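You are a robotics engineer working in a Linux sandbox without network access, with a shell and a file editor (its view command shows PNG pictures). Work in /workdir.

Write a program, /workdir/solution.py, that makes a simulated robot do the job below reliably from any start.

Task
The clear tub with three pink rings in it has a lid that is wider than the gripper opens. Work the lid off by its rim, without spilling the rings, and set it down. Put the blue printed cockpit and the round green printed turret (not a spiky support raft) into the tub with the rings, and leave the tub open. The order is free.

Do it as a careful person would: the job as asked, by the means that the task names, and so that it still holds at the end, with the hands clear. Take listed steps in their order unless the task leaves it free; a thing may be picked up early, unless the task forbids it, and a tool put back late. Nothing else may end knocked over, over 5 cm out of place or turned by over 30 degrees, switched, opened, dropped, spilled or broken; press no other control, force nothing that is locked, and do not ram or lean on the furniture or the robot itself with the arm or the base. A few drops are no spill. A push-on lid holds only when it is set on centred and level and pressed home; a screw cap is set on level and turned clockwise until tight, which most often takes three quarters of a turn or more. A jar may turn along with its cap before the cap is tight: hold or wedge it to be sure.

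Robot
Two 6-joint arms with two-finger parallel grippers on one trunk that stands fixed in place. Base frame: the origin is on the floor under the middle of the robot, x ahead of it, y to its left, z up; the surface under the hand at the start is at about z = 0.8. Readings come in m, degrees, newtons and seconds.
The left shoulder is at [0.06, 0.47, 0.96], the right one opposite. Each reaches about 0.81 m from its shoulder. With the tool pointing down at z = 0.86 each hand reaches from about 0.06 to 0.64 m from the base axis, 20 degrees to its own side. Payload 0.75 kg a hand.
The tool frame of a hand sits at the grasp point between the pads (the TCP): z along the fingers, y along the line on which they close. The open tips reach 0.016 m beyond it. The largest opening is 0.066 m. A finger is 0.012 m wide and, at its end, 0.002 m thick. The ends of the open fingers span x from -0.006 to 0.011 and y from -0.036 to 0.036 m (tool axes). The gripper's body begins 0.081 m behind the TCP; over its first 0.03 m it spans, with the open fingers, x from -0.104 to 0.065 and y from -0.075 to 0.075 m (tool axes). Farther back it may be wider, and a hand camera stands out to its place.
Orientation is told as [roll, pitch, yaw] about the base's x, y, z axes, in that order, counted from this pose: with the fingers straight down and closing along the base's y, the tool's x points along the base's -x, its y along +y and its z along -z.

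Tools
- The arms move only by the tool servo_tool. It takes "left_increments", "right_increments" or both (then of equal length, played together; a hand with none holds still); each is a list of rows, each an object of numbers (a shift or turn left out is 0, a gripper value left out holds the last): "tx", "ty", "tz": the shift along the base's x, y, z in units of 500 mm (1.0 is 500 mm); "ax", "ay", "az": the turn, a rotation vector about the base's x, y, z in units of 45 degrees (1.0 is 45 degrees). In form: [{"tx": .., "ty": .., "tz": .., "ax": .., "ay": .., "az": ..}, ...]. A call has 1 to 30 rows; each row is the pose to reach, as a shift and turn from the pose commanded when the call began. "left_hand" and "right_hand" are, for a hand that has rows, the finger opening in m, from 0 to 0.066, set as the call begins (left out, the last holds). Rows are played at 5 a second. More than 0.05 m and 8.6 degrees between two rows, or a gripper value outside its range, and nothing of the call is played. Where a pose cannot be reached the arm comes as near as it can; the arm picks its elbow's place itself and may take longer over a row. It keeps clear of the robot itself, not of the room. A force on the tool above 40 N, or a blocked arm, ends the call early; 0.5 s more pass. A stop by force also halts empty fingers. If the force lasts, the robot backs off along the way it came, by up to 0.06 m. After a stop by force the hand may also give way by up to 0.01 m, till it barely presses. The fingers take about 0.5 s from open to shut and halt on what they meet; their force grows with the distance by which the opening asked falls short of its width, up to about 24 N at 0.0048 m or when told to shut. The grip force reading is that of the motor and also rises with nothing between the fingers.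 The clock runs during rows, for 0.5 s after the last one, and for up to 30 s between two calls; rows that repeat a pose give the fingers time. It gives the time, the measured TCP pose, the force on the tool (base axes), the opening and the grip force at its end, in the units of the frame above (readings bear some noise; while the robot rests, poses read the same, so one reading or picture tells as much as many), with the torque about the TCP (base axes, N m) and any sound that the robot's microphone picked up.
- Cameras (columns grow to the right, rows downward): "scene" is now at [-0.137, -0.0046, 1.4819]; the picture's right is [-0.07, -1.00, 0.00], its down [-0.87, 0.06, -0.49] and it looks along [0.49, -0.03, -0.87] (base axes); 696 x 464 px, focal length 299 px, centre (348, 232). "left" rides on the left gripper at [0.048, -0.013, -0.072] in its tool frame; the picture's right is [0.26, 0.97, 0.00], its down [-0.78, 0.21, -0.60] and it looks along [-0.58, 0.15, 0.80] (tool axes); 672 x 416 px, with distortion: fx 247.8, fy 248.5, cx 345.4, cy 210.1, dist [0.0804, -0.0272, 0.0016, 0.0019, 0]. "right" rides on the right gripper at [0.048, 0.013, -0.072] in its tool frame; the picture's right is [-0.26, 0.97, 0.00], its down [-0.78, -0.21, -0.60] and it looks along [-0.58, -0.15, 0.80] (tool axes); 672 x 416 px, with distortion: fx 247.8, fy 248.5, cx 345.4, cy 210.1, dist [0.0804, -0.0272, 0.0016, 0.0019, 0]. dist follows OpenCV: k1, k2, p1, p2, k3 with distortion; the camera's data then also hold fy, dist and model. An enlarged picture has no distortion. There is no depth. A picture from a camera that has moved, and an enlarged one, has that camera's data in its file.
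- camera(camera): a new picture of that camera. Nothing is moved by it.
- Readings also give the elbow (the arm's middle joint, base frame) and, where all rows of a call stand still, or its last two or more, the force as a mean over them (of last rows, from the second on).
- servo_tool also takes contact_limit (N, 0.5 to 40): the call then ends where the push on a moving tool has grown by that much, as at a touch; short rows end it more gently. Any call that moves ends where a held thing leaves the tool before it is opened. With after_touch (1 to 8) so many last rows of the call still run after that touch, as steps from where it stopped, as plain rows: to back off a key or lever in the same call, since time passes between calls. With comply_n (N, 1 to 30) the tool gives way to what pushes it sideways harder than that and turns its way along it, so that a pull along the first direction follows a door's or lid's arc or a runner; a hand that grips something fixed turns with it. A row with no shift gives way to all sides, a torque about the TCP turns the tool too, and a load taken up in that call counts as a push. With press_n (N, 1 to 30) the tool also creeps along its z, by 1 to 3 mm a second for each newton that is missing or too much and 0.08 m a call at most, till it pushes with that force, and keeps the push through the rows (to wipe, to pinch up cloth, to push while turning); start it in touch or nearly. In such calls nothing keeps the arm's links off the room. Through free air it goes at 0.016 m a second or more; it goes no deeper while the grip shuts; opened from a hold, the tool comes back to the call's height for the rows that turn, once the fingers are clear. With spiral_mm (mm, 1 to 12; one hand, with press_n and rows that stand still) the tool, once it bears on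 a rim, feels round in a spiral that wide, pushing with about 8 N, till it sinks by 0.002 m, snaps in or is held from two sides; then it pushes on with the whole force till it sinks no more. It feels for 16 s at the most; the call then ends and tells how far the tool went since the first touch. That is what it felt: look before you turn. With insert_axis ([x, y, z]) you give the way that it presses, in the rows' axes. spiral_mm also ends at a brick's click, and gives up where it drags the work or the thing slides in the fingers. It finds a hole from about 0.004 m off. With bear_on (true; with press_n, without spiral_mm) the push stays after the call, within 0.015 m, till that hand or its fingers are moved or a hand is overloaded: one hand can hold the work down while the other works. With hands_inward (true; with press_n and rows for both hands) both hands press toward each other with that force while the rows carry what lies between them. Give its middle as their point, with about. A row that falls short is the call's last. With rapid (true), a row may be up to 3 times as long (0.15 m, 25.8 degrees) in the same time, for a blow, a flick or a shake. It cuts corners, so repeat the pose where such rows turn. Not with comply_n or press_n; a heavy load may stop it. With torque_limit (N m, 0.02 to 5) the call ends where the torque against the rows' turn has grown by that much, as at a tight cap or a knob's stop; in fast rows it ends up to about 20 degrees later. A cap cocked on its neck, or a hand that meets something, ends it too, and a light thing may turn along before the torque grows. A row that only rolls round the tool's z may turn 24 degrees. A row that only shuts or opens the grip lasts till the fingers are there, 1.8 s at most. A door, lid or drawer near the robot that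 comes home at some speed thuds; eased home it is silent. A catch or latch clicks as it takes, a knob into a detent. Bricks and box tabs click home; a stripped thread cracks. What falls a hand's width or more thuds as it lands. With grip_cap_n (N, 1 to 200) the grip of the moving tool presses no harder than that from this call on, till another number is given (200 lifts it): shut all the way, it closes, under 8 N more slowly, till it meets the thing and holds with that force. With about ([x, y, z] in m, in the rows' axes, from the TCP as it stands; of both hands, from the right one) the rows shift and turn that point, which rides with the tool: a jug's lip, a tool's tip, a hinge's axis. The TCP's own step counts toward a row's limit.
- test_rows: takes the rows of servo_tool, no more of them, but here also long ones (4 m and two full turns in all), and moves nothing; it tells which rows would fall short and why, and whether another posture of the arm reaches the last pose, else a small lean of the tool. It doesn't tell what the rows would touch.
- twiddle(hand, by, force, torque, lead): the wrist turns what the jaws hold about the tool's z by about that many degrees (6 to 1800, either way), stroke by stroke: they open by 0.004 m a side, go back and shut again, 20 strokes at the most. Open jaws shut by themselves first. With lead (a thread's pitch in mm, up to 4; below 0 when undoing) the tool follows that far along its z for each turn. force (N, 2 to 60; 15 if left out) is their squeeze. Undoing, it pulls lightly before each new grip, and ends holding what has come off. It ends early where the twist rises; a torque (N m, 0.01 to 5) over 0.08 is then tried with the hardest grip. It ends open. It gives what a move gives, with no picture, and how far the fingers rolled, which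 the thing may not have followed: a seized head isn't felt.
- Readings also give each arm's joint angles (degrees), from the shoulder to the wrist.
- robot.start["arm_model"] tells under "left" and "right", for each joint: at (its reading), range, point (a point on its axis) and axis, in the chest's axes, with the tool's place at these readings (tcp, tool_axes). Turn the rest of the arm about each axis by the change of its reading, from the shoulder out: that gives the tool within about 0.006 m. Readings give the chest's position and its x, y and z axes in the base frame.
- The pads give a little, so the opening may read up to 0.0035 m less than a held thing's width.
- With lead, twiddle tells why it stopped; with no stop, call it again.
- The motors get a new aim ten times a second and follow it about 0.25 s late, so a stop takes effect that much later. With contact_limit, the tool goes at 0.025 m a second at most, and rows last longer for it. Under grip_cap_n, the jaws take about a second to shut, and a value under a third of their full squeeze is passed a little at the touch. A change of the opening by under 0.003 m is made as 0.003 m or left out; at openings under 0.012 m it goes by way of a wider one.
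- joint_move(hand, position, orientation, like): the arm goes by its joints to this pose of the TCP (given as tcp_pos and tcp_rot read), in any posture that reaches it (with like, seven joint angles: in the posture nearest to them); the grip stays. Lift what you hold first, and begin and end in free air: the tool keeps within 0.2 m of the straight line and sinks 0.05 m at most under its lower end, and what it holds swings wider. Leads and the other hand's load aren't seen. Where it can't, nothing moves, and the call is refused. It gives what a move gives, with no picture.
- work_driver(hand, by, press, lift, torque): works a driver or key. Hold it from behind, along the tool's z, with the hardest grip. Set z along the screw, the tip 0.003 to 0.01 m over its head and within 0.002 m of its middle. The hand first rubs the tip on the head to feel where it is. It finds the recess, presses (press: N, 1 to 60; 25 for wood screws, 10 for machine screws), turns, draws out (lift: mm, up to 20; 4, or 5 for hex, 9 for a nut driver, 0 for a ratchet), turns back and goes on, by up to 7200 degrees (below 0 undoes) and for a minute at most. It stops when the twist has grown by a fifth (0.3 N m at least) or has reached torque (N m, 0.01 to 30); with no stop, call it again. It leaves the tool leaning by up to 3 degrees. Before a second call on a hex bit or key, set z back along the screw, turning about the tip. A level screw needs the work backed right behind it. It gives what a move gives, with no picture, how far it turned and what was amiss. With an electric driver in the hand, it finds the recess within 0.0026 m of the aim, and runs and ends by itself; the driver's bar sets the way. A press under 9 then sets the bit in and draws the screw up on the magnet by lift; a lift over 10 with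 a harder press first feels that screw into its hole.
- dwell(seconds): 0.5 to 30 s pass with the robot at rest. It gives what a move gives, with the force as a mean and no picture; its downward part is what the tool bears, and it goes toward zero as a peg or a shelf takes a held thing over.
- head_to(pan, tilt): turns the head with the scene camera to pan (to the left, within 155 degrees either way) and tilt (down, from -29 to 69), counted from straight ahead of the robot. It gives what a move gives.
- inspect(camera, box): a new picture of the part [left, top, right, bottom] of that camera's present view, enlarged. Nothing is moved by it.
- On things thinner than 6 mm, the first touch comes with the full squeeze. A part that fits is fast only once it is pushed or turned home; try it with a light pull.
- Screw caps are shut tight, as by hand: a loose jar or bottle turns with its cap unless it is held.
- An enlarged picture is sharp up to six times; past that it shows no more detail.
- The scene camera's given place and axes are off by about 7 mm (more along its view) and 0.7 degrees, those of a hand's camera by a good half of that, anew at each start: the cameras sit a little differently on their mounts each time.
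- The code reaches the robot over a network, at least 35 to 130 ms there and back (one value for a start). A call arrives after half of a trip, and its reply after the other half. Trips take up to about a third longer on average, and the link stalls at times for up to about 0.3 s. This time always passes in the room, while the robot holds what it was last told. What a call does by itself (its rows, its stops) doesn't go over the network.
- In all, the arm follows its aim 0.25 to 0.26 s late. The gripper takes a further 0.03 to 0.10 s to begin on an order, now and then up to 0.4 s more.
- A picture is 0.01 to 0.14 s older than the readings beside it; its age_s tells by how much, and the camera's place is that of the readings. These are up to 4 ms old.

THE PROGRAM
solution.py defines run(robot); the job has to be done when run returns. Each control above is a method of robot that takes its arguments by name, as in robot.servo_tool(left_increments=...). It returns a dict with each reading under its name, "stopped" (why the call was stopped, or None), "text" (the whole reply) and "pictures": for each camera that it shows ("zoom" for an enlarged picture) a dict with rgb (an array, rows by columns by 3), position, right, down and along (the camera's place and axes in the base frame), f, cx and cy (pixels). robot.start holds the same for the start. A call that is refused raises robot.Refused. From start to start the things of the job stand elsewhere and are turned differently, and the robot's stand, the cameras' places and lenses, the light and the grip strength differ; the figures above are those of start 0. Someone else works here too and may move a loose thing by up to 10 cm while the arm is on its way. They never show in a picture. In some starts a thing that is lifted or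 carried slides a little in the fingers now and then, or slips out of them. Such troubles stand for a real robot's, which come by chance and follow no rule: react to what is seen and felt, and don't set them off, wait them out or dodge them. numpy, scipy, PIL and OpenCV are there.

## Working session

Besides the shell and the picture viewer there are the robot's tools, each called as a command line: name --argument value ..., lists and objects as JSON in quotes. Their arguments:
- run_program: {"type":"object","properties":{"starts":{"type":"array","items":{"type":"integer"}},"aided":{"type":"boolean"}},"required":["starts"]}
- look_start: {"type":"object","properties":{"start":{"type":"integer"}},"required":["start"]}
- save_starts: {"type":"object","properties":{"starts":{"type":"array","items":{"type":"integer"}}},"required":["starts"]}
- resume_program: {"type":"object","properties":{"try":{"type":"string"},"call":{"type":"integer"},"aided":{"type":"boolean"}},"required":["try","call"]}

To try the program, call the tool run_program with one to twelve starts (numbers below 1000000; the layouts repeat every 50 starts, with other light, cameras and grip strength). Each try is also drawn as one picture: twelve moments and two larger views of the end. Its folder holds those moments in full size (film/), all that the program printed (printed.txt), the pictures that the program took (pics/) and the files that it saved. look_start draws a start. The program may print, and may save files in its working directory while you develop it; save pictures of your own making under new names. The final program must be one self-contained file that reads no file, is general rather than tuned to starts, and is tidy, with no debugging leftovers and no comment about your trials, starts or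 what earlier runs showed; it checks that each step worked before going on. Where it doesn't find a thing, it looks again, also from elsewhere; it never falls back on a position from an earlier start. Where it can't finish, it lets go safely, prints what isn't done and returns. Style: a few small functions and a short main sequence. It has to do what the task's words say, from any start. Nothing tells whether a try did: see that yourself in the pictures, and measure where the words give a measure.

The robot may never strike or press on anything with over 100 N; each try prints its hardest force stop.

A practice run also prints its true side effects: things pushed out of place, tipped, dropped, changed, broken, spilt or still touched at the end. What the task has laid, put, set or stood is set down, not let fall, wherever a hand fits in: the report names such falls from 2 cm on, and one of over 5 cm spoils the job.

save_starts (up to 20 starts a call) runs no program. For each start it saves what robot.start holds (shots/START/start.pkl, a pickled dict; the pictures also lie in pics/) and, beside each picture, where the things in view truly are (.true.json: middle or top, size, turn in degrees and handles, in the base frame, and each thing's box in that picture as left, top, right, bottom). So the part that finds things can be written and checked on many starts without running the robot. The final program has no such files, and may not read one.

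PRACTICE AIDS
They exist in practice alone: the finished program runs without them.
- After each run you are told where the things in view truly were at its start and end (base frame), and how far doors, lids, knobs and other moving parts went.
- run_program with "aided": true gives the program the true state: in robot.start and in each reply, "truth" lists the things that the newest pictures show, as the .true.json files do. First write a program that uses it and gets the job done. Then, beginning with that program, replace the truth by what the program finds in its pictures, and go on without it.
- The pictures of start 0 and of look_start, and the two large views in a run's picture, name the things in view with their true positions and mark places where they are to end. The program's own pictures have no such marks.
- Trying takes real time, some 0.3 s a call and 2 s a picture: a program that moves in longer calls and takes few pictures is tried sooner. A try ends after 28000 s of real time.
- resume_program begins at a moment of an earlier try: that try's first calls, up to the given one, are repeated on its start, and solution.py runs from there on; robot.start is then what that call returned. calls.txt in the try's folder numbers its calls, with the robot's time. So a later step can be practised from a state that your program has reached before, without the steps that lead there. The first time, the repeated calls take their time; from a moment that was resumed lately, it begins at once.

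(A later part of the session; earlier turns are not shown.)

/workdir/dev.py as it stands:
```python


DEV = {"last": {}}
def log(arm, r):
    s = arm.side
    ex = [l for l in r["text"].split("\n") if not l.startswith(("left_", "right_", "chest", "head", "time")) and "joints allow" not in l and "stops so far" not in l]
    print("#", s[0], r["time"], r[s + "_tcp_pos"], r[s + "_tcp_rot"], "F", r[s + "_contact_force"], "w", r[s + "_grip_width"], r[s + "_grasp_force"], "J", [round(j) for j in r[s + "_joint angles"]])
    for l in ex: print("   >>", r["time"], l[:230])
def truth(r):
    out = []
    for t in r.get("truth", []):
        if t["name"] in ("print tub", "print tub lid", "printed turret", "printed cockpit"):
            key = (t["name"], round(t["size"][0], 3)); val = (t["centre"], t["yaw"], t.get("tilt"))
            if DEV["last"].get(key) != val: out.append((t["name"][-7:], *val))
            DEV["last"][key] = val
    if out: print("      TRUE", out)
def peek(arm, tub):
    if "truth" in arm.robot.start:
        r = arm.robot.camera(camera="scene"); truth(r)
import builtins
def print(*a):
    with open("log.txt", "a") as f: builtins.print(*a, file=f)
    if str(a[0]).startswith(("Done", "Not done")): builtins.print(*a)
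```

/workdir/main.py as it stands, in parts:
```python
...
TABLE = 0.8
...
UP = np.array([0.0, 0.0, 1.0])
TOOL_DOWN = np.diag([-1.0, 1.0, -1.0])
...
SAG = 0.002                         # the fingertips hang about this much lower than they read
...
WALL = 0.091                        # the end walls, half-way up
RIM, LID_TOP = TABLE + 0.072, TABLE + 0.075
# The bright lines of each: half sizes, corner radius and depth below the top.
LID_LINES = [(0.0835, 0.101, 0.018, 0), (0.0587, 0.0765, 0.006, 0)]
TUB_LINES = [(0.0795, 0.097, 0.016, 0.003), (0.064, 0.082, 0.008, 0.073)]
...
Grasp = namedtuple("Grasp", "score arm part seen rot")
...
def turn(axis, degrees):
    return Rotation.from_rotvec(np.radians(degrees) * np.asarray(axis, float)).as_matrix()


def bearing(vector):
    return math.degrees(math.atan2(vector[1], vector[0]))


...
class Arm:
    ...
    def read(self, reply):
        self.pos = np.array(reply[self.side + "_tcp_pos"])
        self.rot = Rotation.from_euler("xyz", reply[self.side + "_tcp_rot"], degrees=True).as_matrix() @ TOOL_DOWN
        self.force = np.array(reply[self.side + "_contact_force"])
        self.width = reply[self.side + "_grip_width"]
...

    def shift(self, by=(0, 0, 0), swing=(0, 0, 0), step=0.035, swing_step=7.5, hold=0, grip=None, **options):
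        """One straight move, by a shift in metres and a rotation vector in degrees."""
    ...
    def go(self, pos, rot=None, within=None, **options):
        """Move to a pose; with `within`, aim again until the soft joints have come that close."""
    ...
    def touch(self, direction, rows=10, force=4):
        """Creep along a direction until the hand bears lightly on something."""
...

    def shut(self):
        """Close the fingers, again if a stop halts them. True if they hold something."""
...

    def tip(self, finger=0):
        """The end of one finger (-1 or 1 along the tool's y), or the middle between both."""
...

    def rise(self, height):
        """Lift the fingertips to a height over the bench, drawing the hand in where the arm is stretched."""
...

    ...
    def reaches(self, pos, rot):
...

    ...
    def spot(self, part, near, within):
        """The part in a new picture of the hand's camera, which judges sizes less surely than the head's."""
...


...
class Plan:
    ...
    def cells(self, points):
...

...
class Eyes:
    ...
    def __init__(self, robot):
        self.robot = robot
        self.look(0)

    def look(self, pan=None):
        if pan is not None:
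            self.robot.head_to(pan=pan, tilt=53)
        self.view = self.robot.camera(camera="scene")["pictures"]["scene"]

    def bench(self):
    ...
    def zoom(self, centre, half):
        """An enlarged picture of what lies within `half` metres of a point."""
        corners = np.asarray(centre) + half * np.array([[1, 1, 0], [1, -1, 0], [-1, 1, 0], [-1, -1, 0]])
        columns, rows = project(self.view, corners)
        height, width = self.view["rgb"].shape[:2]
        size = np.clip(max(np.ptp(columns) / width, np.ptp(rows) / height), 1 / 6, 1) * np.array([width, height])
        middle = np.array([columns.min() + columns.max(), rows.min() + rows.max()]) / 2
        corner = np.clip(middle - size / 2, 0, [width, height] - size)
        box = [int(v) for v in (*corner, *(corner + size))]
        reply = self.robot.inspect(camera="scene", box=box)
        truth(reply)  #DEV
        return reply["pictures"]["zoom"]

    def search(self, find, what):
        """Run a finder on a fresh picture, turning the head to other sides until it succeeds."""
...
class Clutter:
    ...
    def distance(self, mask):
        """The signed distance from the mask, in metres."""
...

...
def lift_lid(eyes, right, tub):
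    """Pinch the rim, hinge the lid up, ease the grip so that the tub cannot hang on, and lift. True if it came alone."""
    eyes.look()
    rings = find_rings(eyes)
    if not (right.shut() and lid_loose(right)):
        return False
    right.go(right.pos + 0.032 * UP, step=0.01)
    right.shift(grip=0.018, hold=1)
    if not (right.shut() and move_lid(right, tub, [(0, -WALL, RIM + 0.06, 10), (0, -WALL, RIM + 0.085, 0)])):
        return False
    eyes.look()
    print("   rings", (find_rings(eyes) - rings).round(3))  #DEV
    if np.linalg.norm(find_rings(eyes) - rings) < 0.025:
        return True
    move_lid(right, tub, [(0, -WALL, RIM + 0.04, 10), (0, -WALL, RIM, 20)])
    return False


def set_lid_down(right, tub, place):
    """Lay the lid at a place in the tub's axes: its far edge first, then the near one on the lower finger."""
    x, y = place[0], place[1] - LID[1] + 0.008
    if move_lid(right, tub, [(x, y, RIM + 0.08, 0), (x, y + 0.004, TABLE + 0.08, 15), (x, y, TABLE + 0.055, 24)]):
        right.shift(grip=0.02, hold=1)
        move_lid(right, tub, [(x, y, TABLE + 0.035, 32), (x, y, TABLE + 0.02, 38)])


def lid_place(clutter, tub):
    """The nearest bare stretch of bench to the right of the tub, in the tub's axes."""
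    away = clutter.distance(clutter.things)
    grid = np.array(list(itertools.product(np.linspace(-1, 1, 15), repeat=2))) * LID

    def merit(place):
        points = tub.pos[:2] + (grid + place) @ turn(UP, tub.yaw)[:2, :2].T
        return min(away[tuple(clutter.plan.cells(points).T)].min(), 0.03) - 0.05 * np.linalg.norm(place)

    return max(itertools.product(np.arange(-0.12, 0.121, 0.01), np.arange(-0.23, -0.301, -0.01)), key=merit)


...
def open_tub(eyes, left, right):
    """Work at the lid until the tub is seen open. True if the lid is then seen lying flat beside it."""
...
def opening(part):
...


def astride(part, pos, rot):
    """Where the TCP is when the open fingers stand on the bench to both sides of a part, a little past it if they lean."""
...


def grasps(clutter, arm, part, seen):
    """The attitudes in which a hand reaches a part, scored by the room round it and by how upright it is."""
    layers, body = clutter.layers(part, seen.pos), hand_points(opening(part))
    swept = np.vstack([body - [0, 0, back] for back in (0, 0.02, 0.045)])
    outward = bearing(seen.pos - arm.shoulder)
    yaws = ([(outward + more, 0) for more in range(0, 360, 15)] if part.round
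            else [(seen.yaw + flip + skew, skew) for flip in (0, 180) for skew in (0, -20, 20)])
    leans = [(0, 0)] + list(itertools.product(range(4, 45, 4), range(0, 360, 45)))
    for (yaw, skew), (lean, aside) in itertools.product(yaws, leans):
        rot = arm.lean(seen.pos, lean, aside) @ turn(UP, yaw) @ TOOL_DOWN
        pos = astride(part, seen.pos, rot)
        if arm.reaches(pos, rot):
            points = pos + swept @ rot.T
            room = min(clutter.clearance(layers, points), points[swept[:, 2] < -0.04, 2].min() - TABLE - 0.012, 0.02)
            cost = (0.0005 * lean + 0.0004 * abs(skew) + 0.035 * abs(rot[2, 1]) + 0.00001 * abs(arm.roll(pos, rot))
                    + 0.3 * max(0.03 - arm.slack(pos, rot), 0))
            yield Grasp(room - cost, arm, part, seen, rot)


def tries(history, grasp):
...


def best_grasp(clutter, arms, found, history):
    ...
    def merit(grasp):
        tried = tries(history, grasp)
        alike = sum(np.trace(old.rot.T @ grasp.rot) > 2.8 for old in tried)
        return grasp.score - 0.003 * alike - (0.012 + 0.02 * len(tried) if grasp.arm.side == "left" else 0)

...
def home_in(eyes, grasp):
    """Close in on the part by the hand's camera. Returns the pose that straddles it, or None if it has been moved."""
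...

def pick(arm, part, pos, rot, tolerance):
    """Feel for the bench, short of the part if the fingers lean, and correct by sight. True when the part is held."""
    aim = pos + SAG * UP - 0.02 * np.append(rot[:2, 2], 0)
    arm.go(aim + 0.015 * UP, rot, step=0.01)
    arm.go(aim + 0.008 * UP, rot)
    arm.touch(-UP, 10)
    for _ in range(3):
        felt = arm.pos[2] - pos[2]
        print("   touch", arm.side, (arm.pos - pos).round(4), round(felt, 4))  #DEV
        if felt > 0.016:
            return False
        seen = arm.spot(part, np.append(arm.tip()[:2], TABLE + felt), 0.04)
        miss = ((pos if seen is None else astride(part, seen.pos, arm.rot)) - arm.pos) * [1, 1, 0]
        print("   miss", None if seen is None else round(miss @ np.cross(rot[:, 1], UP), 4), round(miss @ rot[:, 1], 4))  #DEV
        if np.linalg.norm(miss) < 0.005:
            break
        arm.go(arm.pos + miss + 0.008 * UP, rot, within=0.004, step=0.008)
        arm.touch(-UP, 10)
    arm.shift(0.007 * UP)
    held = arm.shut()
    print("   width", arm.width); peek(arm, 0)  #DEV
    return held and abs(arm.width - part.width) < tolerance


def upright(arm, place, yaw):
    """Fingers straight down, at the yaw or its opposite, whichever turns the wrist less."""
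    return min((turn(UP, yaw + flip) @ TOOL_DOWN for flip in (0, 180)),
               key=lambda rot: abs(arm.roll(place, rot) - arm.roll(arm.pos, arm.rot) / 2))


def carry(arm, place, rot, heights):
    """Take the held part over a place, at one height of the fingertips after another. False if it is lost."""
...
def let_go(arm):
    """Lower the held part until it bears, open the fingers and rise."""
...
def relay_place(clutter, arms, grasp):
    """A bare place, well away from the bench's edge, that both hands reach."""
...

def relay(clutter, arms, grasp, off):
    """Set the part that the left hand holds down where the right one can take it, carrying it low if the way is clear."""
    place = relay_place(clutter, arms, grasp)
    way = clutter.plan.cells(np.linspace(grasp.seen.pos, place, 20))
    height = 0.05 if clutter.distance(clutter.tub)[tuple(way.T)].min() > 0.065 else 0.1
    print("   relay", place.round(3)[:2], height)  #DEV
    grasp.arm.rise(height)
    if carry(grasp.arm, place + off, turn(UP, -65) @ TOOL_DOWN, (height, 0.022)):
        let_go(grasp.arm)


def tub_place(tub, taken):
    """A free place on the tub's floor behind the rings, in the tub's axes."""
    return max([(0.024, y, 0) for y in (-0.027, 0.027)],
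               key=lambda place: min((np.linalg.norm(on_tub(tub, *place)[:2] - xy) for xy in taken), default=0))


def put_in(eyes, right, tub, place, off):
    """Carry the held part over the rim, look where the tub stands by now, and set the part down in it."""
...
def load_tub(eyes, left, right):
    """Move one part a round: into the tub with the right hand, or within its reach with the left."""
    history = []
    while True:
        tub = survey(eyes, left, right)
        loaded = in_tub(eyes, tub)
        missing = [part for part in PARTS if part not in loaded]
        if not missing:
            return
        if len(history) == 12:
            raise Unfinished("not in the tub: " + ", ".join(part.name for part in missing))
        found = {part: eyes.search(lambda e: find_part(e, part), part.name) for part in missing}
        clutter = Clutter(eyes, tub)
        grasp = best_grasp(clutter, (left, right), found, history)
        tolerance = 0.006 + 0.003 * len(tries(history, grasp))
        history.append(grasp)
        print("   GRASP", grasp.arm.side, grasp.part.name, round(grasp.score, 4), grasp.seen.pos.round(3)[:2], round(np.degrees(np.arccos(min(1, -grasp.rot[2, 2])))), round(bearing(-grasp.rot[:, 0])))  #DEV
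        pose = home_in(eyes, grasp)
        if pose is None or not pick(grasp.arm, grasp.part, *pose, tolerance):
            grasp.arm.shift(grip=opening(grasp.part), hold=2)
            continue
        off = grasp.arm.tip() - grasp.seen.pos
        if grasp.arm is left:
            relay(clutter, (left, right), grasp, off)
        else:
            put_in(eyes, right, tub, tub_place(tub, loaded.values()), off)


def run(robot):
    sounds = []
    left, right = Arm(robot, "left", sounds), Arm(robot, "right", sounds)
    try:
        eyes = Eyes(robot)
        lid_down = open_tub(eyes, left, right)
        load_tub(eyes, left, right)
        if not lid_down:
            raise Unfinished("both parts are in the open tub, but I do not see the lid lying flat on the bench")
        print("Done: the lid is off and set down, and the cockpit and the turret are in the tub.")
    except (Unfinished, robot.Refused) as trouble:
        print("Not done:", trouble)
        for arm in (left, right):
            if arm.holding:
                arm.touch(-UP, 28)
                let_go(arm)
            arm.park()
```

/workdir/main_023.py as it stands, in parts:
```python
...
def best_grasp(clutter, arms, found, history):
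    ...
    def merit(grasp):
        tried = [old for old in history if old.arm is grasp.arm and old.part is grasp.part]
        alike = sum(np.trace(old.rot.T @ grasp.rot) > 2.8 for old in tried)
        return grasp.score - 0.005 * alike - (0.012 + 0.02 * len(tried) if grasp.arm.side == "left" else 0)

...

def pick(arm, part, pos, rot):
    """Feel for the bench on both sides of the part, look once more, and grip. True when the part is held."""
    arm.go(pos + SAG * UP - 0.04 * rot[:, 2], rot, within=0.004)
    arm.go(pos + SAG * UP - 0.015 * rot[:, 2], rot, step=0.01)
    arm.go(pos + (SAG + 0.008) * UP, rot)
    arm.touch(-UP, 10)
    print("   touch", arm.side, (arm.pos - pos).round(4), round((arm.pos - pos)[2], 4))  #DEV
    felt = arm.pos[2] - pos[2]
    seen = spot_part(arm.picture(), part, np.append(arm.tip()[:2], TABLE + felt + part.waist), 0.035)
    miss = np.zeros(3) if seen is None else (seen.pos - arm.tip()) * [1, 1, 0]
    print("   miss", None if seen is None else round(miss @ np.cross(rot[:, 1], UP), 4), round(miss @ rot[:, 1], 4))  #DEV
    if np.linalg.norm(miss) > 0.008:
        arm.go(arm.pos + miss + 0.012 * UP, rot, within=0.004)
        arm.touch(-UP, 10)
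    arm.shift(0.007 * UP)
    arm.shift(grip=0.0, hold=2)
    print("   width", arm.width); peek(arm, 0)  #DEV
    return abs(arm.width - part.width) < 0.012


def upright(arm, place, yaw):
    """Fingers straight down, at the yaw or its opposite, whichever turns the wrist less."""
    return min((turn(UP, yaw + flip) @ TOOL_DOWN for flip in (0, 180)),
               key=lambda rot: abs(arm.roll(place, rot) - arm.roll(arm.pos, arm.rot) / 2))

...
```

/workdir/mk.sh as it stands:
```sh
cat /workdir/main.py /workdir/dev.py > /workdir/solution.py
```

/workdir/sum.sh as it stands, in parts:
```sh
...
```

View /workdir/runs/028_start160/film.png

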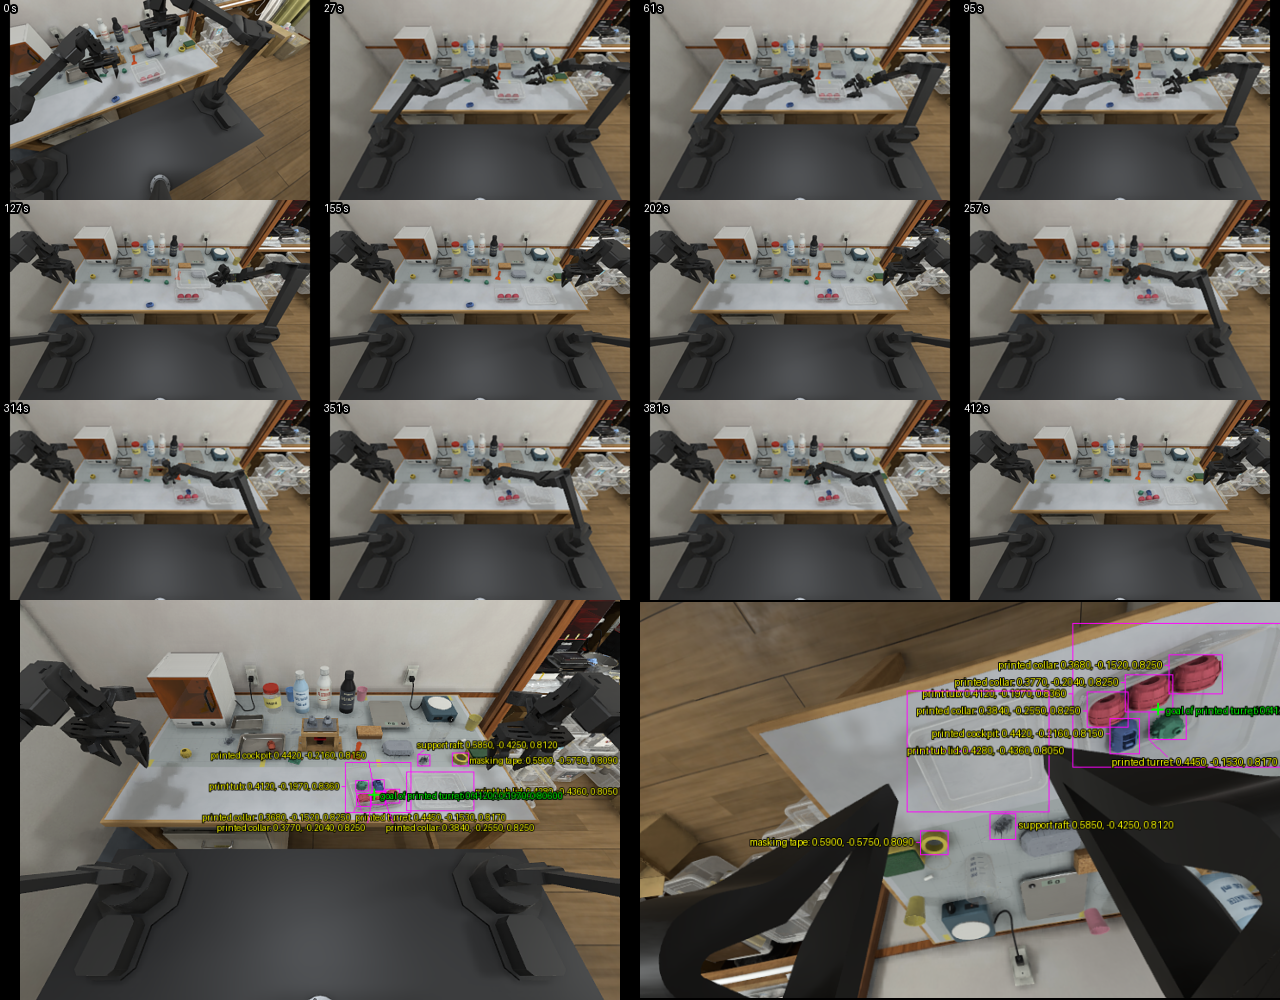

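```bash
cd /workdir && python - <<'E'
s=open('main.py').read()
def rep(a,b):
    global s
    assert s.count(a)==1,(a,s.count(a)); s=s.replace(a,b)
rep("[(0, -WALL, RIM + 0.06, 10), (0, -WALL, RIM + 0.085, 0)]","[(0, -WALL, RIM + 0.06, 10), (0, -WALL, *ALOFT)]")
rep("[(x, y, RIM + 0.08, 0), (x, y + 0.004","[(x, y, *ALOFT), (x, y + 0.004")
rep("RIM, LID_TOP = TABLE + 0.072, TABLE + 0.075\n","RIM, LID_TOP = TABLE + 0.072, TABLE + 0.075\nALOFT = RIM + 0.1, -15              # height and dip at which the lid clears the tub even if it droops in the fingers\n")
rep("np.arange(-0.23, -0.301, -0.01)","np.arange(-0.245, -0.3, -0.01)")
rep("grasp.score - 0.003 * alike","grasp.score - 0.008 * alike")
rep("yield Grasp(room - cost,","yield Grasp(min(room, 2 * room - 0.005) - cost,")
open('main.py','w').write(s)
E
./mk.sh
```

```text
(no output)
```

run_program --starts '[153,160,213,208,201]' --aided true

```text
start 153: the program ran to its end; ended at 294 s after 251 calls; force stops 0; side effects: none; picture: runs/031_start153/film.png
truly, at the start (base frame, m): print tub middle [0.33, -0.1, 0.836], turned -90.0 degrees; printed cockpit middle [0.245, 0.162, 0.812], turned -73.0 degrees; printed turret middle [0.466, 0.134, 0.814], turned 128.0 degrees; print tub lid middle [0.33, -0.1, 0.87], turned -90.0 degrees; printed collar middle [0.293, -0.101, 0.825], turned -91.0 degrees; printed collar middle [0.294, -0.049, 0.825], turned -91.0 degrees; printed collar middle [0.293, -0.153, 0.825], turned -91.0 degrees; support raft middle [0.485, 0.205, 0.81], turned -110.0 degrees; cockpit print middle [0.59, 0.07, 0.918], turned -90.0 degrees; turret print middle [0.59, 0.132, 0.921], turned -90.0 degrees; loaded build plate middle [0.59, 0.1, 0.856], turned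 -90.0 degrees; plastic scraper middle [0.548, -0.06, 0.803], turned -15.0 degrees; printed hull middle [0.55, -0.23, 0.815], turned -90.0 degrees; support raft middle [0.485, -0.325, 0.812], turned -50.0 degrees; printed cockpit middle [0.57, 0.31, 0.814], turned -70.0 degrees
truly, at the end (base frame, m): print tub middle [0.327, -0.108, 0.836], turned -89.0 degrees; printed cockpit middle [0.35, -0.134, 0.815], turned -91.0 degrees; printed turret middle [0.345, -0.073, 0.817], turned 109.0 degrees; print tub lid middle [0.34, -0.349, 0.805], turned -88.0 degrees; masking tape middle [0.49, -0.475, 0.809], turned -90.0 degrees; support raft middle [0.485, -0.325, 0.812], turned -50.0 degrees; sponge middle [0.51, -0.56, 0.816]; printed collar middle [0.291, -0.163, 0.825], turned -89.0 degrees; beaker middle [0.59, -0.4, 0.845], turned -90.0 degrees; steel parts tray middle [0.57, 0.35, 0.81], turned -88.0 degrees; printed collar middle [0.52, 0.66, 0.813], turned -50.0 degrees; support raft middle [0.485, 0.205, 0.81], turned -110.0 degrees; printed cockpit middle [0.57, 0.31, 0.814], turned -70.0 degrees; printed collar middle [0.291, -0.11, 0.825], turned -90.0 degrees; support raft middle [0.61, 0.5, 0.808], turned -25.0 degrees; stirring bar middle [0.61, -0.53, 0.805], turned -70.0 degrees
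truly, parts that move: kitchen scale tare button slides from 0 (shut) to 2 (open) mm: -0 at the start, -0 to -0 on the way, -0 at the end; stirrer knob turns from 0 (shut) to 180 (open) degrees: 0 at the start, 0 to 0 on the way, 0 at the end
Done: the lid is off and set down, and the cockpit and the turret are in the tub.

start 160: the program ran to its end; ended at 421 s after 373 calls; force stops 0; side effects: none; picture: runs/031_start160/film.png
truly, at the start (base frame, m): print tub middle [0.43, -0.2, 0.836], turned -90.0 degrees; printed cockpit middle [0.336, 0.071, 0.812], turned -162.0 degrees; printed turret middle [0.557, -0.052, 0.814], turned -82.0 degrees; printed collar middle [0.394, -0.149, 0.825], turned -91.0 degrees; print tub lid middle [0.43, -0.2, 0.87], turned -90.0 degrees; printed collar middle [0.393, -0.201, 0.825], turned -91.0 degrees; printed collar middle [0.393, -0.253, 0.825], turned -91.0 degrees; support raft middle [0.585, 0.105, 0.81], turned -110.0 degrees; turret print middle [0.69, 0.032, 0.921], turned -90.0 degrees; cockpit print middle [0.69, -0.03, 0.918], turned -90.0 degrees; loaded build plate middle [0.69, 0.0, 0.856], turned -90.0 degrees
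truly, at the end (base frame, m): print tub middle [0.41, -0.205, 0.836], turned -84.0 degrees; printed cockpit middle [0.444, -0.221, 0.815], turned -87.0 degrees; printed turret middle [0.433, -0.166, 0.817], turned 27.0 degrees; print tub lid middle [0.431, -0.451, 0.805], turned -90.0 degrees; printed collar middle [0.382, -0.256, 0.825], turned -86.0 degrees; printed collar middle [0.379, -0.204, 0.825], turned -86.0 degrees; printed collar middle [0.375, -0.151, 0.825], turned -85.0 degrees; support raft middle [0.585, -0.425, 0.812], turned -50.0 degrees; masking tape middle [0.59, -0.575, 0.809], turned -90.0 degrees
truly, parts that move: kitchen scale tare button slides from 0 (shut) to 2 (open) mm: -0 at the start, -0 to -0 on the way, -0 at the end; stirrer knob turns from 0 (shut) to 180 (open) degrees: 0 at the start, 0 to 0 on the way, 0 at the end
Done: the lid is off and set down, and the cockpit and the turret are in the tub.

start 213: the program ran to its end; ended at 378 s after 318 calls; force stops 3, the hardest at 40 N; side effects: none; picture: runs/031_start213/film.png
truly, at the start (base frame, m): print tub middle [0.43, -0.1, 0.836], turned -90.0 degrees; printed cockpit middle [0.546, 0.071, 0.812], turned 169.0 degrees; printed turret middle [0.603, 0.046, 0.814], turned 112.0 degrees; print tub lid middle [0.43, -0.1, 0.87], turned -90.0 degrees; printed collar middle [0.394, -0.049, 0.825], turned -91.0 degrees; printed collar middle [0.393, -0.153, 0.825], turned -91.0 degrees; printed collar middle [0.393, -0.101, 0.825], turned -91.0 degrees; support raft middle [0.585, 0.205, 0.81], turned -110.0 degrees; support raft middle [0.585, -0.325, 0.812], turned -50.0 degrees; cockpit print middle [0.69, 0.07, 0.918], turned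 -90.0 degrees; turret print middle [0.69, 0.132, 0.921], turned -90.0 degrees; printed hull middle [0.65, -0.23, 0.815], turned -90.0 degrees
truly, at the end (base frame, m): print tub middle [0.433, -0.1, 0.836], turned -89.0 degrees; printed cockpit middle [0.468, -0.127, 0.815], turned 99.0 degrees; printed turret middle [0.621, 0.005, 0.814], turned 87.0 degrees; print tub lid middle [0.435, -0.347, 0.805], turned -89.0 degrees; masking tape middle [0.59, -0.475, 0.809], turned -90.0 degrees; printed collar middle [0.397, -0.153, 0.825], turned -90.0 degrees; support raft middle [0.585, -0.325, 0.812], turned -50.0 degrees; sponge middle [0.61, -0.56, 0.816]; printed collar middle [0.397, -0.102, 0.825], turned -90.0 degrees
truly, parts that move: kitchen scale tare button slides from 0 (shut) to 2 (open) mm: -0 at the start, -0 to -0 on the way, -0 at the end; stirrer knob turns from 0 (shut) to 180 (open) degrees: 0 at the start, 0 to 0 on the way, 0 at the end
Not done: I cannot reach the green turret

start 208: the program ran to its end; ended at 727 s after 616 calls; force stops 11, the hardest at 55 N; side effects: none; picture: runs/031_start208/film.png
truly, at the start (base frame, m): print tub middle [0.38, -0.2, 0.836], turned -90.0 degrees; printed cockpit middle [0.352, 0.168, 0.812], turned -38.0 degrees; printed turret middle [0.562, 0.015, 0.814], turned -23.0 degrees; print tub lid middle [0.38, -0.2, 0.87], turned -90.0 degrees; printed collar middle [0.343, -0.253, 0.825], turned -91.0 degrees; printed collar middle [0.343, -0.201, 0.825], turned -91.0 degrees; printed collar middle [0.344, -0.149, 0.825], turned -91.0 degrees; printed hull middle [0.6, -0.33, 0.815], turned -90.0 degrees; support raft middle [0.535, -0.425, 0.812], turned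 -50.0 degrees; plastic scraper middle [0.598, -0.16, 0.803], turned -15.0 degrees; support raft middle [0.535, 0.105, 0.81], turned -110.0 degrees; cockpit print middle [0.64, -0.03, 0.918], turned -90.0 degrees; turret print middle [0.64, 0.032, 0.921], turned -90.0 degrees; sanding block middle [0.704, -0.22, 0.815], turned -90.0 degrees; beaker middle [0.64, -0.5, 0.845], turned -90.0 degrees; loaded build plate middle [0.64, 0.0, 0.856], turned -90.0 degrees
truly, at the end (base frame, m): print tub middle [0.396, -0.209, 0.836], turned -93.0 degrees; printed cockpit middle [0.425, -0.245, 0.815], turned -87.0 degrees; printed turret middle [0.424, -0.189, 0.817], turned -116.0 degrees; print tub lid middle [0.401, -0.447, 0.805], turned -92.0 degrees; printed collar middle [0.355, -0.261, 0.825], turned -94.0 degrees; printed collar middle [0.36, -0.206, 0.825], turned -95.0 degrees; support raft middle [0.535, -0.425, 0.812], turned -50.0 degrees; masking tape middle [0.54, -0.575, 0.809], turned -90.0 degrees; printed collar middle [0.364, -0.154, 0.825], turned -94.0 degrees; printed collar middle [0.57, 0.56, 0.813], turned -50.0 degrees; beaker middle [0.64, -0.5, 0.845], turned -90.0 degrees; printed hull middle [0.6, -0.33, 0.815], turned -90.0 degrees; sponge middle [0.56, -0.66, 0.816]
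truly, parts that move: kitchen scale tare button slides from 0 (shut) to 2 (open) mm: -0 at the start, -0 to -0 on the way, -0 at the end; stirrer knob turns from 0 (shut) to 180 (open) degrees: 0 at the start, 0 to 0 on the way, 0 at the end
Done: the lid is off and set down, and the cockpit and the turret are in the tub.

start 201: the program ran to its end; ended at 299 s after 239 calls; force stops 0; side effects: none; picture: runs/031_start201/film.png
truly, at the start (base frame, m): print tub middle [0.33, -0.2, 0.836], turned -90.0 degrees; printed cockpit middle [0.328, 0.091, 0.812], turned -130.0 degrees; printed turret middle [0.423, 0.075, 0.814], turned 180.0 degrees; print tub lid middle [0.33, -0.2, 0.87], turned -90.0 degrees; printed collar middle [0.293, -0.253, 0.825], turned -91.0 degrees; printed collar middle [0.293, -0.201, 0.825], turned -91.0 degrees; printed collar middle [0.294, -0.149, 0.825], turned -91.0 degrees; support raft middle [0.485, 0.105, 0.81], turned -110.0 degrees; turret print middle [0.59, 0.032, 0.921], turned -90.0 degrees; cockpit print middle [0.59, -0.03, 0.918], turned -90.0 degrees; loaded build plate middle [0.59, 0.0, 0.856], turned -90.0 degrees; printed hull middle [0.55, -0.33, 0.815], turned -90.0 degrees; support raft middle [0.485, -0.425, 0.812], turned -50.0 degrees; plastic scraper middle [0.548, -0.16, 0.803], turned -15.0 degrees; printed cockpit middle [0.57, 0.21, 0.814], turned -70.0 degrees; sanding block middle [0.654, -0.22, 0.815], turned -90.0 degrees
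truly, at the end (base frame, m): print tub middle [0.325, -0.212, 0.836], turned -91.0 degrees; printed cockpit middle [0.343, -0.24, 0.815], turned -90.0 degrees; printed turret middle [0.346, -0.177, 0.817], turned -3.0 degrees; print tub lid middle [0.336, -0.448, 0.805], turned -92.0 degrees; printed collar middle [0.286, -0.262, 0.825], turned -92.0 degrees; support raft middle [0.485, -0.425, 0.812], turned -50.0 degrees; printed collar middle [0.288, -0.21, 0.825], turned -92.0 degrees; masking tape middle [0.49, -0.575, 0.809], turned -90.0 degrees; printed collar middle [0.52, 0.56, 0.813], turned -50.0 degrees; printed collar middle [0.29, -0.158, 0.825], turned -92.0 degrees; printed hull middle [0.55, -0.33, 0.815], turned -90.0 degrees; beaker middle [0.59, -0.5, 0.845], turned -90.0 degrees; sponge middle [0.51, -0.66, 0.816]; support raft middle [0.61, 0.4, 0.808], turned -25.0 degrees; curing chamber door middle [0.694, 0.545, 0.948], turned to 0.0 degrees (shut 0.0, open 115.0); steel parts tray middle [0.57, 0.25, 0.81], turned -88.0 degrees
truly, parts that move: curing chamber door turns from 0 (shut) to 115 (open) degrees: 0 at the start, 0 to 0 on the way, 0 at the end; kitchen scale tare button slides from 0 (shut) to 2 (open) mm: -0 at the start, -0 to -0 on the way, -0 at the end; stirrer knob turns from 0 (shut) to 180 (open) degrees: 0 at the start, 0 to 0 on the way, 0 at the end
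Done: the lid is off and set down, and the cockpit and the turret are in the tub.
```

```bash
cd /workdir && ./sum.sh 031_start160 031_start213 031_start208 | cut -c1-420; for d in runs/031_*; do echo $d; awk '/rings/{f=1} f{print} /LID/{exit}' $d/log.txt | grep -o "'tub lid', [^)]*" | cut -c12- | tr '\n' ' '; echo; done; grep -h CAL runs/031_start{160,213,208}/log.txt
```

```text
start160  pop popped True toe 4.5 rings [-.004 .008] LID 0.401 [-.003 .008 0. ] .0 
 G r coc -.008 [0.343 .07 ] 24 -72 head [-0. -0.] sees [-.004 -.006] sees [-.000 .002] t=-.002 miss -.008 -.002 t=-.002 miss .001 -.000 w=.031 over tub 0.31 [0. .001] -0.5 put r .020 
 G r tur -.034 [ 0.565 -.053] 24 56 head [-0. 0.] sees [-.011 -.007] sees [.001 .004] t=.006 miss -.006 .001 t=.012 miss -.014 .004 t=.014 miss None -.005 w=.031 
 G r tur -.027 [ 0.567 -.054] 24 39 head [-0. 0.] sees [-.011 -.006] sees [-.001 .000] t=.011 miss -.007 .002 t=.014 miss -.010 -.001 t=.017 
 G r tur -.019 [ 0.567 -.054] 24 39 head [-0. 0.] sees [-.012 -.006] sees [.000 .002] t=.010 miss -.008 .000 t=.017 
 G r tur -.019 [ 0.566 -.054] 24 39 head [0. 0.] sees [-.011 -.006] sees [.005 .005] t=.011 miss -.015 .002 t=.015 miss -.012 .001 t=.022 
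 G r tur -.037 [ 0.567 -.054] 20 -51 head [-0. 0.] sees [-.008 -.003] sees [-.000 .001] t=.015 miss -.005 .003 t=.016 
 G r tur -.037 [ 0.567 -.054] 40 61 head None sees [-.002 -.004] sees [-.000 .001] t=.002 miss .002 -.008 t=.003 miss -.000 .000 w=.025 >> 363.9 stopped in row 3 (r hand): the held thing l the tool; the commanded pose is now the measured o 
 G r tur -.019 [ 0.578 -.061] 32 -97 head [ 0. -0.] sees [-.009 -.003] sees [.000 .002] t=-.003 miss -.012 -.002 t=-.003 miss .001 -.003 w=.036 over tub 0.28 [0. .001] .0 put r .012 DONE
start213  pop popped True toe 4.5 rings [-.004 .009] LID 0.370 [-.003 .007 0. ] 2.0 
 G l coc -.020 [0.568 .08 ] 24 69 head [ 0. -0.] sees [-.024 -.008] sees [ .000 -.005] t=-.002 miss -.003 -.004 t=-.002 miss .002 .002 w=.029 put l .014 
 G r coc -.002 [0.357 .032] 8 -66 head [ 0. -0.] sees [-.026 .004] sees [ .001 -.005] t=.007 miss -.002 .004 t=.007 miss .001 -.002 w=.030 over tub 0.32 [0. 0.] -0.5 put r .009 
 G l tur -.035 [0.629 .056] 44 -36 head [-0. -0.] sees [-.041 -.004] sees [ .001 -.007] t=.000 miss .020 -.001 t=.000 miss -.005 .002 t=.000 miss -.006 -.003 w=.031 
 G l tur -.036 [0.627 .052] 44 -126 head [ .001 -0. ] sees [-.029 -.004] sees [-.000 -.005] t=-.000 miss -.002 .011 t=-.000 miss None -.007 t=.000 miss -.003 .006 w=.0 
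 G l tur -.061 [0.647 .04 ] 44 89 head [-.001 0. ] sees [-.033 -.012] sees [ .001 -.004] t=-.005 miss -.009 -.009 >> 351.0 stopped in row 3 (l hand): the force on the tool passed its limit at 40 N (the readings are from a t=-.005 miss -.006 -.010 >> 355.1 stopped in row 3 (l hand): the force on the tool passed its limit at 40 N (the readings are from a t=-.006 miss -.004 -.012 >> 359.3 stopped in row 3 (l hand): the 
start208 popped False toe 4.5 popped False toe 1.5 popped False toe 7.5 popped False toe -1.5  pop popped True toe 4.5 rings [-.004 .004] LID 0.385 [.015 .017 0. ] -1.5 
 G l coc .019 [0.364 0.175] 0 -126 head [-0. 0.] sees [-.004 -.013] sees [-.001 .000] t=.001 miss -.0 -.001 w=.030 put l .004 
 G r coc .017 [ 0.327 -.021] 0 119 head [ 0. -0.] sees [-.028 -.004] sees [ .005 -.005] t=.005 miss -.008 -.003 t=.006 miss -.004 .005 t=.005 miss -.000 .001 w=.030 over tub 0.32 [0. 0.] -1.0 put r .008 
 G r tur -.041 [0.584 .021] 44 133 head None sees [-.015 -.021] sees [ .004 -.004] t=.004 miss -.001 -.007 t=.005 miss .001 -.001 w=.0 
 G l tur -.038 [0.591 .044] 40 -105 head [-0. -.001] sees [-.020 -.025] sees [ .002 -.001] t=.015 miss -.017 .003 t=.010 miss .002 .005 >> 438.4 stopped in row 2 (l hand): the force on the tool passed its limit at 55 N (the readings are from a t=.006 miss .005 .008 >> 442.6 stopped in row 2 (l hand): the force on the tool passed its limit at 40 N (the readings are from a w=.0 
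 G l tur -.042 [0.589 .058] 36 -38 head [ 0. -0.] sees [-.019 -.020] sees [ .002 -.000] >> 468.8 stopped in row 3 (l hand): the force on the tool passed its limit at 40 N (the readings are from a t=.026 
 G l tur -.042 [0.589 .058] 40 97 head None sees [-.022 -.025] sees [-.000 .001] t=.007 miss .002 -.004 t=.006 miss .004 -.000 t=.011 miss .000 .0 w=.0 >> 518.2 stopped in row 3 (l hand): the force on the tool passed its limit at 40 N (the readings are from a 
 G l tur -.041 [0.592 .062] 32 40 head [0. 0.] sees [-.020 -.019] sees [-.000 .000] >> 535.8 stopped in row 1 (l hand): the force on the tool passed its limit at 40 N (the readings are from a t=.012 miss .003 .000 w=.0 
 G l tur -.041 [0.593 .051] 32 -128 head [-0. -0.] sees [-.021 -.022] >> 559.9 stopped in row 2 (l hand): the force on the tool passed its limit at 40 N (the readings are from a sees [ 0. -.000] >> 562.3 stopped in row 2 (l hand): the force on the tool passed its limit at 40 N (the readings are from a >> 565.1 stopped in row 2 (l hand): the force on the tool passed its limit at 40 N (the readings are from a t=.07 
 G l tur -.037 [0.593 .051] 44 -106 head [ 0. -0.] sees [-.019 -.026] sees [.001 .001] >> 588.6 stopped in row 3 (l hand): the force on the tool passed its limit at 40 N (the readings are from a t=.013 miss -.012 .004 t=.010 miss .000 .006 >> 602.2 stopped in row 2 (l hand): the force on the tool passed its limit at 49 N (the readings are from a t=.010 miss -.002 .006 >> 607.4 stopped in row 2 (l hand): the force on 
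 G l tur -.032 [0.587 .084] 40 -28 head [ 0. -.003] sees [-.019 -.024] sees [.000 .002] t=.006 miss .000 .006 t=.006 miss -.002 .003 w=.032 put l .021 
 G r tur .019 [ 0.313 -.014] 0 16 head [-0. -0.] sees [-.028 -.001] sees [ .005 -.004] t=.006 miss .001 -.005 t=.006 miss -.002 -.000 w=.036 over tub 0.31 [-.001 0. ] .0 put r .007 DONE
runs/031_start153
[0.342, -0.339, 1.0], -88.0, 13 [0.339, -0.348, 0.847], -86.0, 20 [0.341, -0.347, 0.835], -87.0, 15 [0.34, -0.349, 0.821], -87.0, 9 [0.34, -0.349, 0.813], -87.0, 4 [0.34, -0.349, 0.805], -88.0, 0 
runs/031_start160
[0.433, -0.424, 0.996], -91.0, 12 [0.427, -0.45, 0.848], -90.0, 18 [0.431, -0.452, 0.829], -90.0, 12 [0.431, -0.451, 0.819], -90.0, 7 [0.431, -0.451, 0.812], -90.0, 4 [0.431, -0.451, 0.805], -90.0, 0 
runs/031_start201
[0.339, -0.434, 1.002], -91.0, 16 [0.337, -0.448, 0.855], -91.0, 13 [0.338, -0.451, 0.832], -91.0, 15 [0.339, -0.449, 0.82], -91.0, 8 [0.338, -0.449, 0.812], -91.0, 4 [0.336, -0.448, 0.805], -92.0, 0 
runs/031_start208
[0.412, -0.436, 1.01], -95.0, 18 [0.398, -0.443, 0.849], -92.0, 15 [0.401, -0.447, 0.834], -91.0, 14 [0.401, -0.447, 0.805], -92.0, 0 
runs/031_start213
[0.438, -0.331, 1.005], -90.0, 13 [0.431, -0.342, 0.849], -88.0, 17 [0.436, -0.346, 0.837], -88.0, 18 [0.435, -0.347, 0.823], -89.0, 10 [0.435, -0.348, 0.816], -89.0, 6 [0.435, -0.347, 0.805], -89.0, 0 
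   CAL left [0.0078 0.0061 0.0004] -3.1 0.0036
   CAL right [ 0.0079 -0.0072 -0.0032] -2.7 0.0034
   CAL left [0.0323 0.0168 0.0077] 5.1 0.0016
   CAL right [-0.0014  0.0118 -0.0207] 8.4 0.007
   CAL left [ 0.0199  0.0133 -0.0044] -0.9 0.0037
   CAL right [-0.0123  0.0058 -0.0205] 6.9 0.0033
   CAL left [ 0.0203  0.0139 -0.0049] -1.2 0.0043
   CAL right [-0.0117  0.0104 -0.0197] 7.1 0.0042
```

```bash
cd /workdir && cat > t21.py <<'E'
import glob,re,numpy as np
rows={'left':[],'right':[]}
for d in sorted(glob.glob('runs/02[678]_*')+glob.glob('runs/031_*')):
    L=open(d+'/log.txt').read().split('\n'); off={}
    for i,l in enumerate(L):
        t=l.split()
        if t[:1]==['CAL']:
            v=np.array(re.search(r'\[(.*?)\]',l).group(1).split(),float); off[t[1]]=(v,float(l.split(']')[1].split()[0]))
        if t[:1]==['GRASP']:
            pos=np.array(re.search(r'\[(.*?)\]',l).group(1).split(),float); lean=float(t[-2])
            s=[m for m in L[i:i+14] if 'hand sees' in m]
            if len(s)>=1 and 'None' not in s[0]:
                v=np.array(s[0][s[0].rindex('[')+1:].strip(' ]').split(),float)
                rows[t[1]].append([*v[:2],*off['left'][0][:2],*off['right'][0][:2],off['left'][1],off['right'][1],*pos,lean])
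for a,R in rows.items():
    R=np.array(R); print(a,len(R),'raw mean',R[:,:2].mean(0).round(4),'std',R[:,:2].std(0).round(4))
    for name,e in (('left',R[:,2:4]),('right',R[:,4:6]),('mean',(R[:,2:4]+R[:,4:6])/2),('0.75',(3*R[:,2:4]+R[:,4:6])/4)):
        r=R[:,:2]+e; far=R[:,8]>0.5
        print('  ',name,r.mean(0).round(4),r.std(0).round(4),'max',np.abs(r).max(0).round(3),'far',r[far].mean(0).round(4),r[far].std(0).round(4))
E
python t21.py
```

```text
left 67 raw mean [-0.0034 -0.0026] std [0.0138 0.014 ]
   left [0.0022 0.0049] [0.008  0.0093] max [0.022 0.02 ] far [0.0028 0.0013] [0.0067 0.0096]
   right [-0.0128 -0.0019] [0.0144 0.0085] max [0.043 0.018] far [-0.0307 -0.0017] [0.0069 0.01  ]
   mean [-0.0053  0.0015] [0.0086 0.0086] max [0.026 0.018] far [-0.0139 -0.0002] [0.0067 0.0097]
   0.75 [-0.0016  0.0032] [0.0073 0.0088] max [0.02  0.018] far [-0.0055  0.0006] [0.0067 0.0097]
right 86 raw mean [-0.0045 -0.0019] std [0.0106 0.0103]
   left [-0.0009  0.0044] [0.007  0.0082] max [0.018 0.022] far [-0.0007 -0.0009] [0.0053 0.0037]
   right [-0.0113 -0.0041] [0.0156 0.0107] max [0.045 0.022] far [-0.006  -0.0129] [0.0081 0.0018]
   mean [-0.0061  0.0001] [0.0098 0.0092] max [0.03  0.021] far [-0.0033 -0.0069] [0.0031 0.0025]
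   0.75 [-0.0035  0.0022] [0.0078 0.0086] max [0.022 0.022] far [-0.002  -0.0039] [0.0031 0.0031]
```

```bash
cd /workdir && python - <<'E'
s=open('main.py').read()
def rep(a,b):
    global s
    assert s.count(a)==1,(a,s.count(a)); s=s.replace(a,b)
rep("yield Grasp(min(room, 2 * room - 0.005) - cost,","yield Grasp(room - cost,")
rep("grasp.score - 0.008 * alike","grasp.score - 0.005 * alike")
rep("range(4, 45, 4), range(0, 360, 45)","range(4, 53, 4), range(0, 360, 45)")
rep("        if arm.reaches(pos, rot):\n","        if abs(rot[2, 1]) < 0.42 and arm.reaches(pos, rot):\n")
rep("""        self.robot = robot
        self.look(0)
""","""        self.robot = robot
        self.off = np.zeros(3)                      # where it sees things, less where the hands find them
        self.look(0)

    def picture(self, reply, name):
        picture = reply["pictures"][name]
        return dict(picture, position=picture["position"] - self.off)
""")
rep("""self.view = self.robot.camera(camera="scene")["pictures"]["scene"]""","""self.view = self.picture(self.robot.camera(camera="scene"), "scene")""")
rep("""        return reply["pictures"]["zoom"]""","""        return self.picture(reply, "zoom")""")
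rep("""        lid_down = open_tub(eyes, left, right)
""","""        lid_down = open_tub(eyes, left, right)
        eyes.off = left.off * [1, 1, 0]
""")
a=s.index("def pick("); b=s.index("def upright(")
s=s[:a]+'''def pick(arm, part, pos, rot):
    """Feel for the bench, short of the part if the fingers lean, and correct by sight. True when the part is held."""
    aim = pos + SAG * UP - 0.02 * np.append(rot[:2, 2], 0)
    free = arm.go(aim + 0.015 * UP, rot, step=0.01) and arm.go(aim + 0.008 * UP, rot)
    for tolerance in (0.005, 0.005, 0.007, 0.01):
        if not free:
            break
        arm.touch(-UP, 10)
        felt = arm.pos[2] - pos[2]
        print("   touch", arm.side, (arm.pos - pos).round(4), round(felt, 4))  #DEV
        seen = arm.spot(part, np.append(arm.tip()[:2], TABLE + felt), 0.04)
        miss = ((pos if seen is None else astride(part, seen.pos, arm.rot)) - arm.pos) * [1, 1, 0]
        print("   miss", None if seen is None else round(miss @ np.cross(rot[:, 1], UP), 4), round(miss @ rot[:, 1], 4))  #DEV
        if felt < 0.016 and np.linalg.norm(miss) < tolerance:
            arm.shift(0.007 * UP)
            held = arm.shut()  #DEV
            print("   width", arm.width); peek(arm, 0)  #DEV
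            return held and abs(arm.width - part.width) < 0.022  #DEV
            return arm.shut() and abs(arm.width - part.width) < 0.022
        free = felt < 0.016 and arm.go(arm.pos + miss + 0.008 * UP, rot, within=0.004, step=0.008)
    return False


'''+s[b:]
a=s.index("def relay(clutter"); b=s.index("def tub_place(")
s=s[:a]+'''def relay(clutter, arms, grasp, firm):
    """Set the held part down where the right hand can take it well. Only a firm hold will do to cross the tub's rim."""
    arm, place = grasp.arm, relay_place(clutter, arms, grasp)
    way = clutter.plan.cells(np.linspace(grasp.seen.pos, place, 20))
    clear = clutter.distance(clutter.tub)[tuple(way.T)].min() > 0.05
    print("   relay", place.round(3)[:2], clear, firm)  #DEV
    if clear or firm:
        place, height = place + arm.tip() - grasp.seen.pos, 0.05 if clear else 0.1
        arm.rise(height)
        carry(arm, place, turn(UP, -65) @ TOOL_DOWN, (height, 0.022))
    if arm.holding:
        let_go(arm)


'''+s[b:]
a=s.index("        tolerance = 0.006 + 0.003"); b=s.index("def run(")
s=s[:a]+'''        arm, part, tolerance = grasp.arm, grasp.part, 0.006 + 0.003 * len(tries(history, grasp))
        history.append(grasp)
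        print("   GRASP", grasp.arm.side, grasp.part.name, round(grasp.score, 4), grasp.seen.pos.round(3)[:2], round(np.degrees(np.arccos(min(1, -grasp.rot[2, 2])))), round(bearing(-grasp.rot[:, 0])), "tilt%d" % np.degrees(np.arcsin(grasp.rot[2, 1])))  #DEV
        pose = home_in(eyes, grasp)
        if pose is None or not pick(arm, part, *pose):
            arm.shift(grip=opening(part), hold=2)
            continue
        firm = abs(arm.width - part.width) < tolerance
        if firm and arm is right:
            put_in(eyes, right, tub, tub_place(tub, loaded.values()), right.tip() - grasp.seen.pos)
        else:
            relay(clutter, (left, right), grasp, firm)


'''+s[b:]
open('main.py','w').write(s)
E
./mk.sh; python -c "import solution"; cat t9.py
```

```text
# offline: planner on the saved starts
import glob, pickle, numpy as np, cv2, main as m, time
class FakeEyes(m.Eyes):
    def __init__(s,D): s.view=D['scene']; s.D=D
    def zoom(s,c,h): return s.D['tub'] if h>0.1 else s.D['parts']
class R: pass
m.print=lambda *a:None
for f in sorted(glob.glob('runs/012_*/data.pkl'),key=lambda f:int(f.split('start')[1].split('/')[0])):
    D=pickle.load(open(f,'rb')); e=FakeEyes(D); r=R(); r.start=pickle.load(open('shots/0/start.pkl','rb'))
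    arms=[m.Arm(r,s,[]) for s in ('left','right')]
    tub=m.find_tub(e); cl=m.Clutter(e,tub); out=[]; t=time.time()
    for p in m.PARTS:
        s=m.find_part(e,p); g=m.best_grasp(cl,arms,{p:s},[])
        d=lambda g:f"{g.arm.side[0]} {g.score:.3f} lean{np.degrees(np.arccos(min(1,-g.rot[2,2]))):.0f} yaw{m.bearing(-g.rot[:,0]):.0f} jaw{np.degrees(np.arcsin(g.rot[2,1])):.0f}"
        o=f"{p.name[-7:]} {s.pos[:2].round(3)} {d(g)}"
        if g.arm.side=='left':
            pl=m.relay_place(cl,arms,g); cl2=m.Clutter(e,tub); cl2.things=cl.others(p,s.pos)
            g2=m.best_grasp(cl2,arms,{p:m.Seen(pl,-65,0)},[g]); o+=f" -> {pl[:2].round(3)} {d(g2)}"
        out.append(o)
    print(f[14:16],' | '.join(out),round(time.time()-t,1))
```

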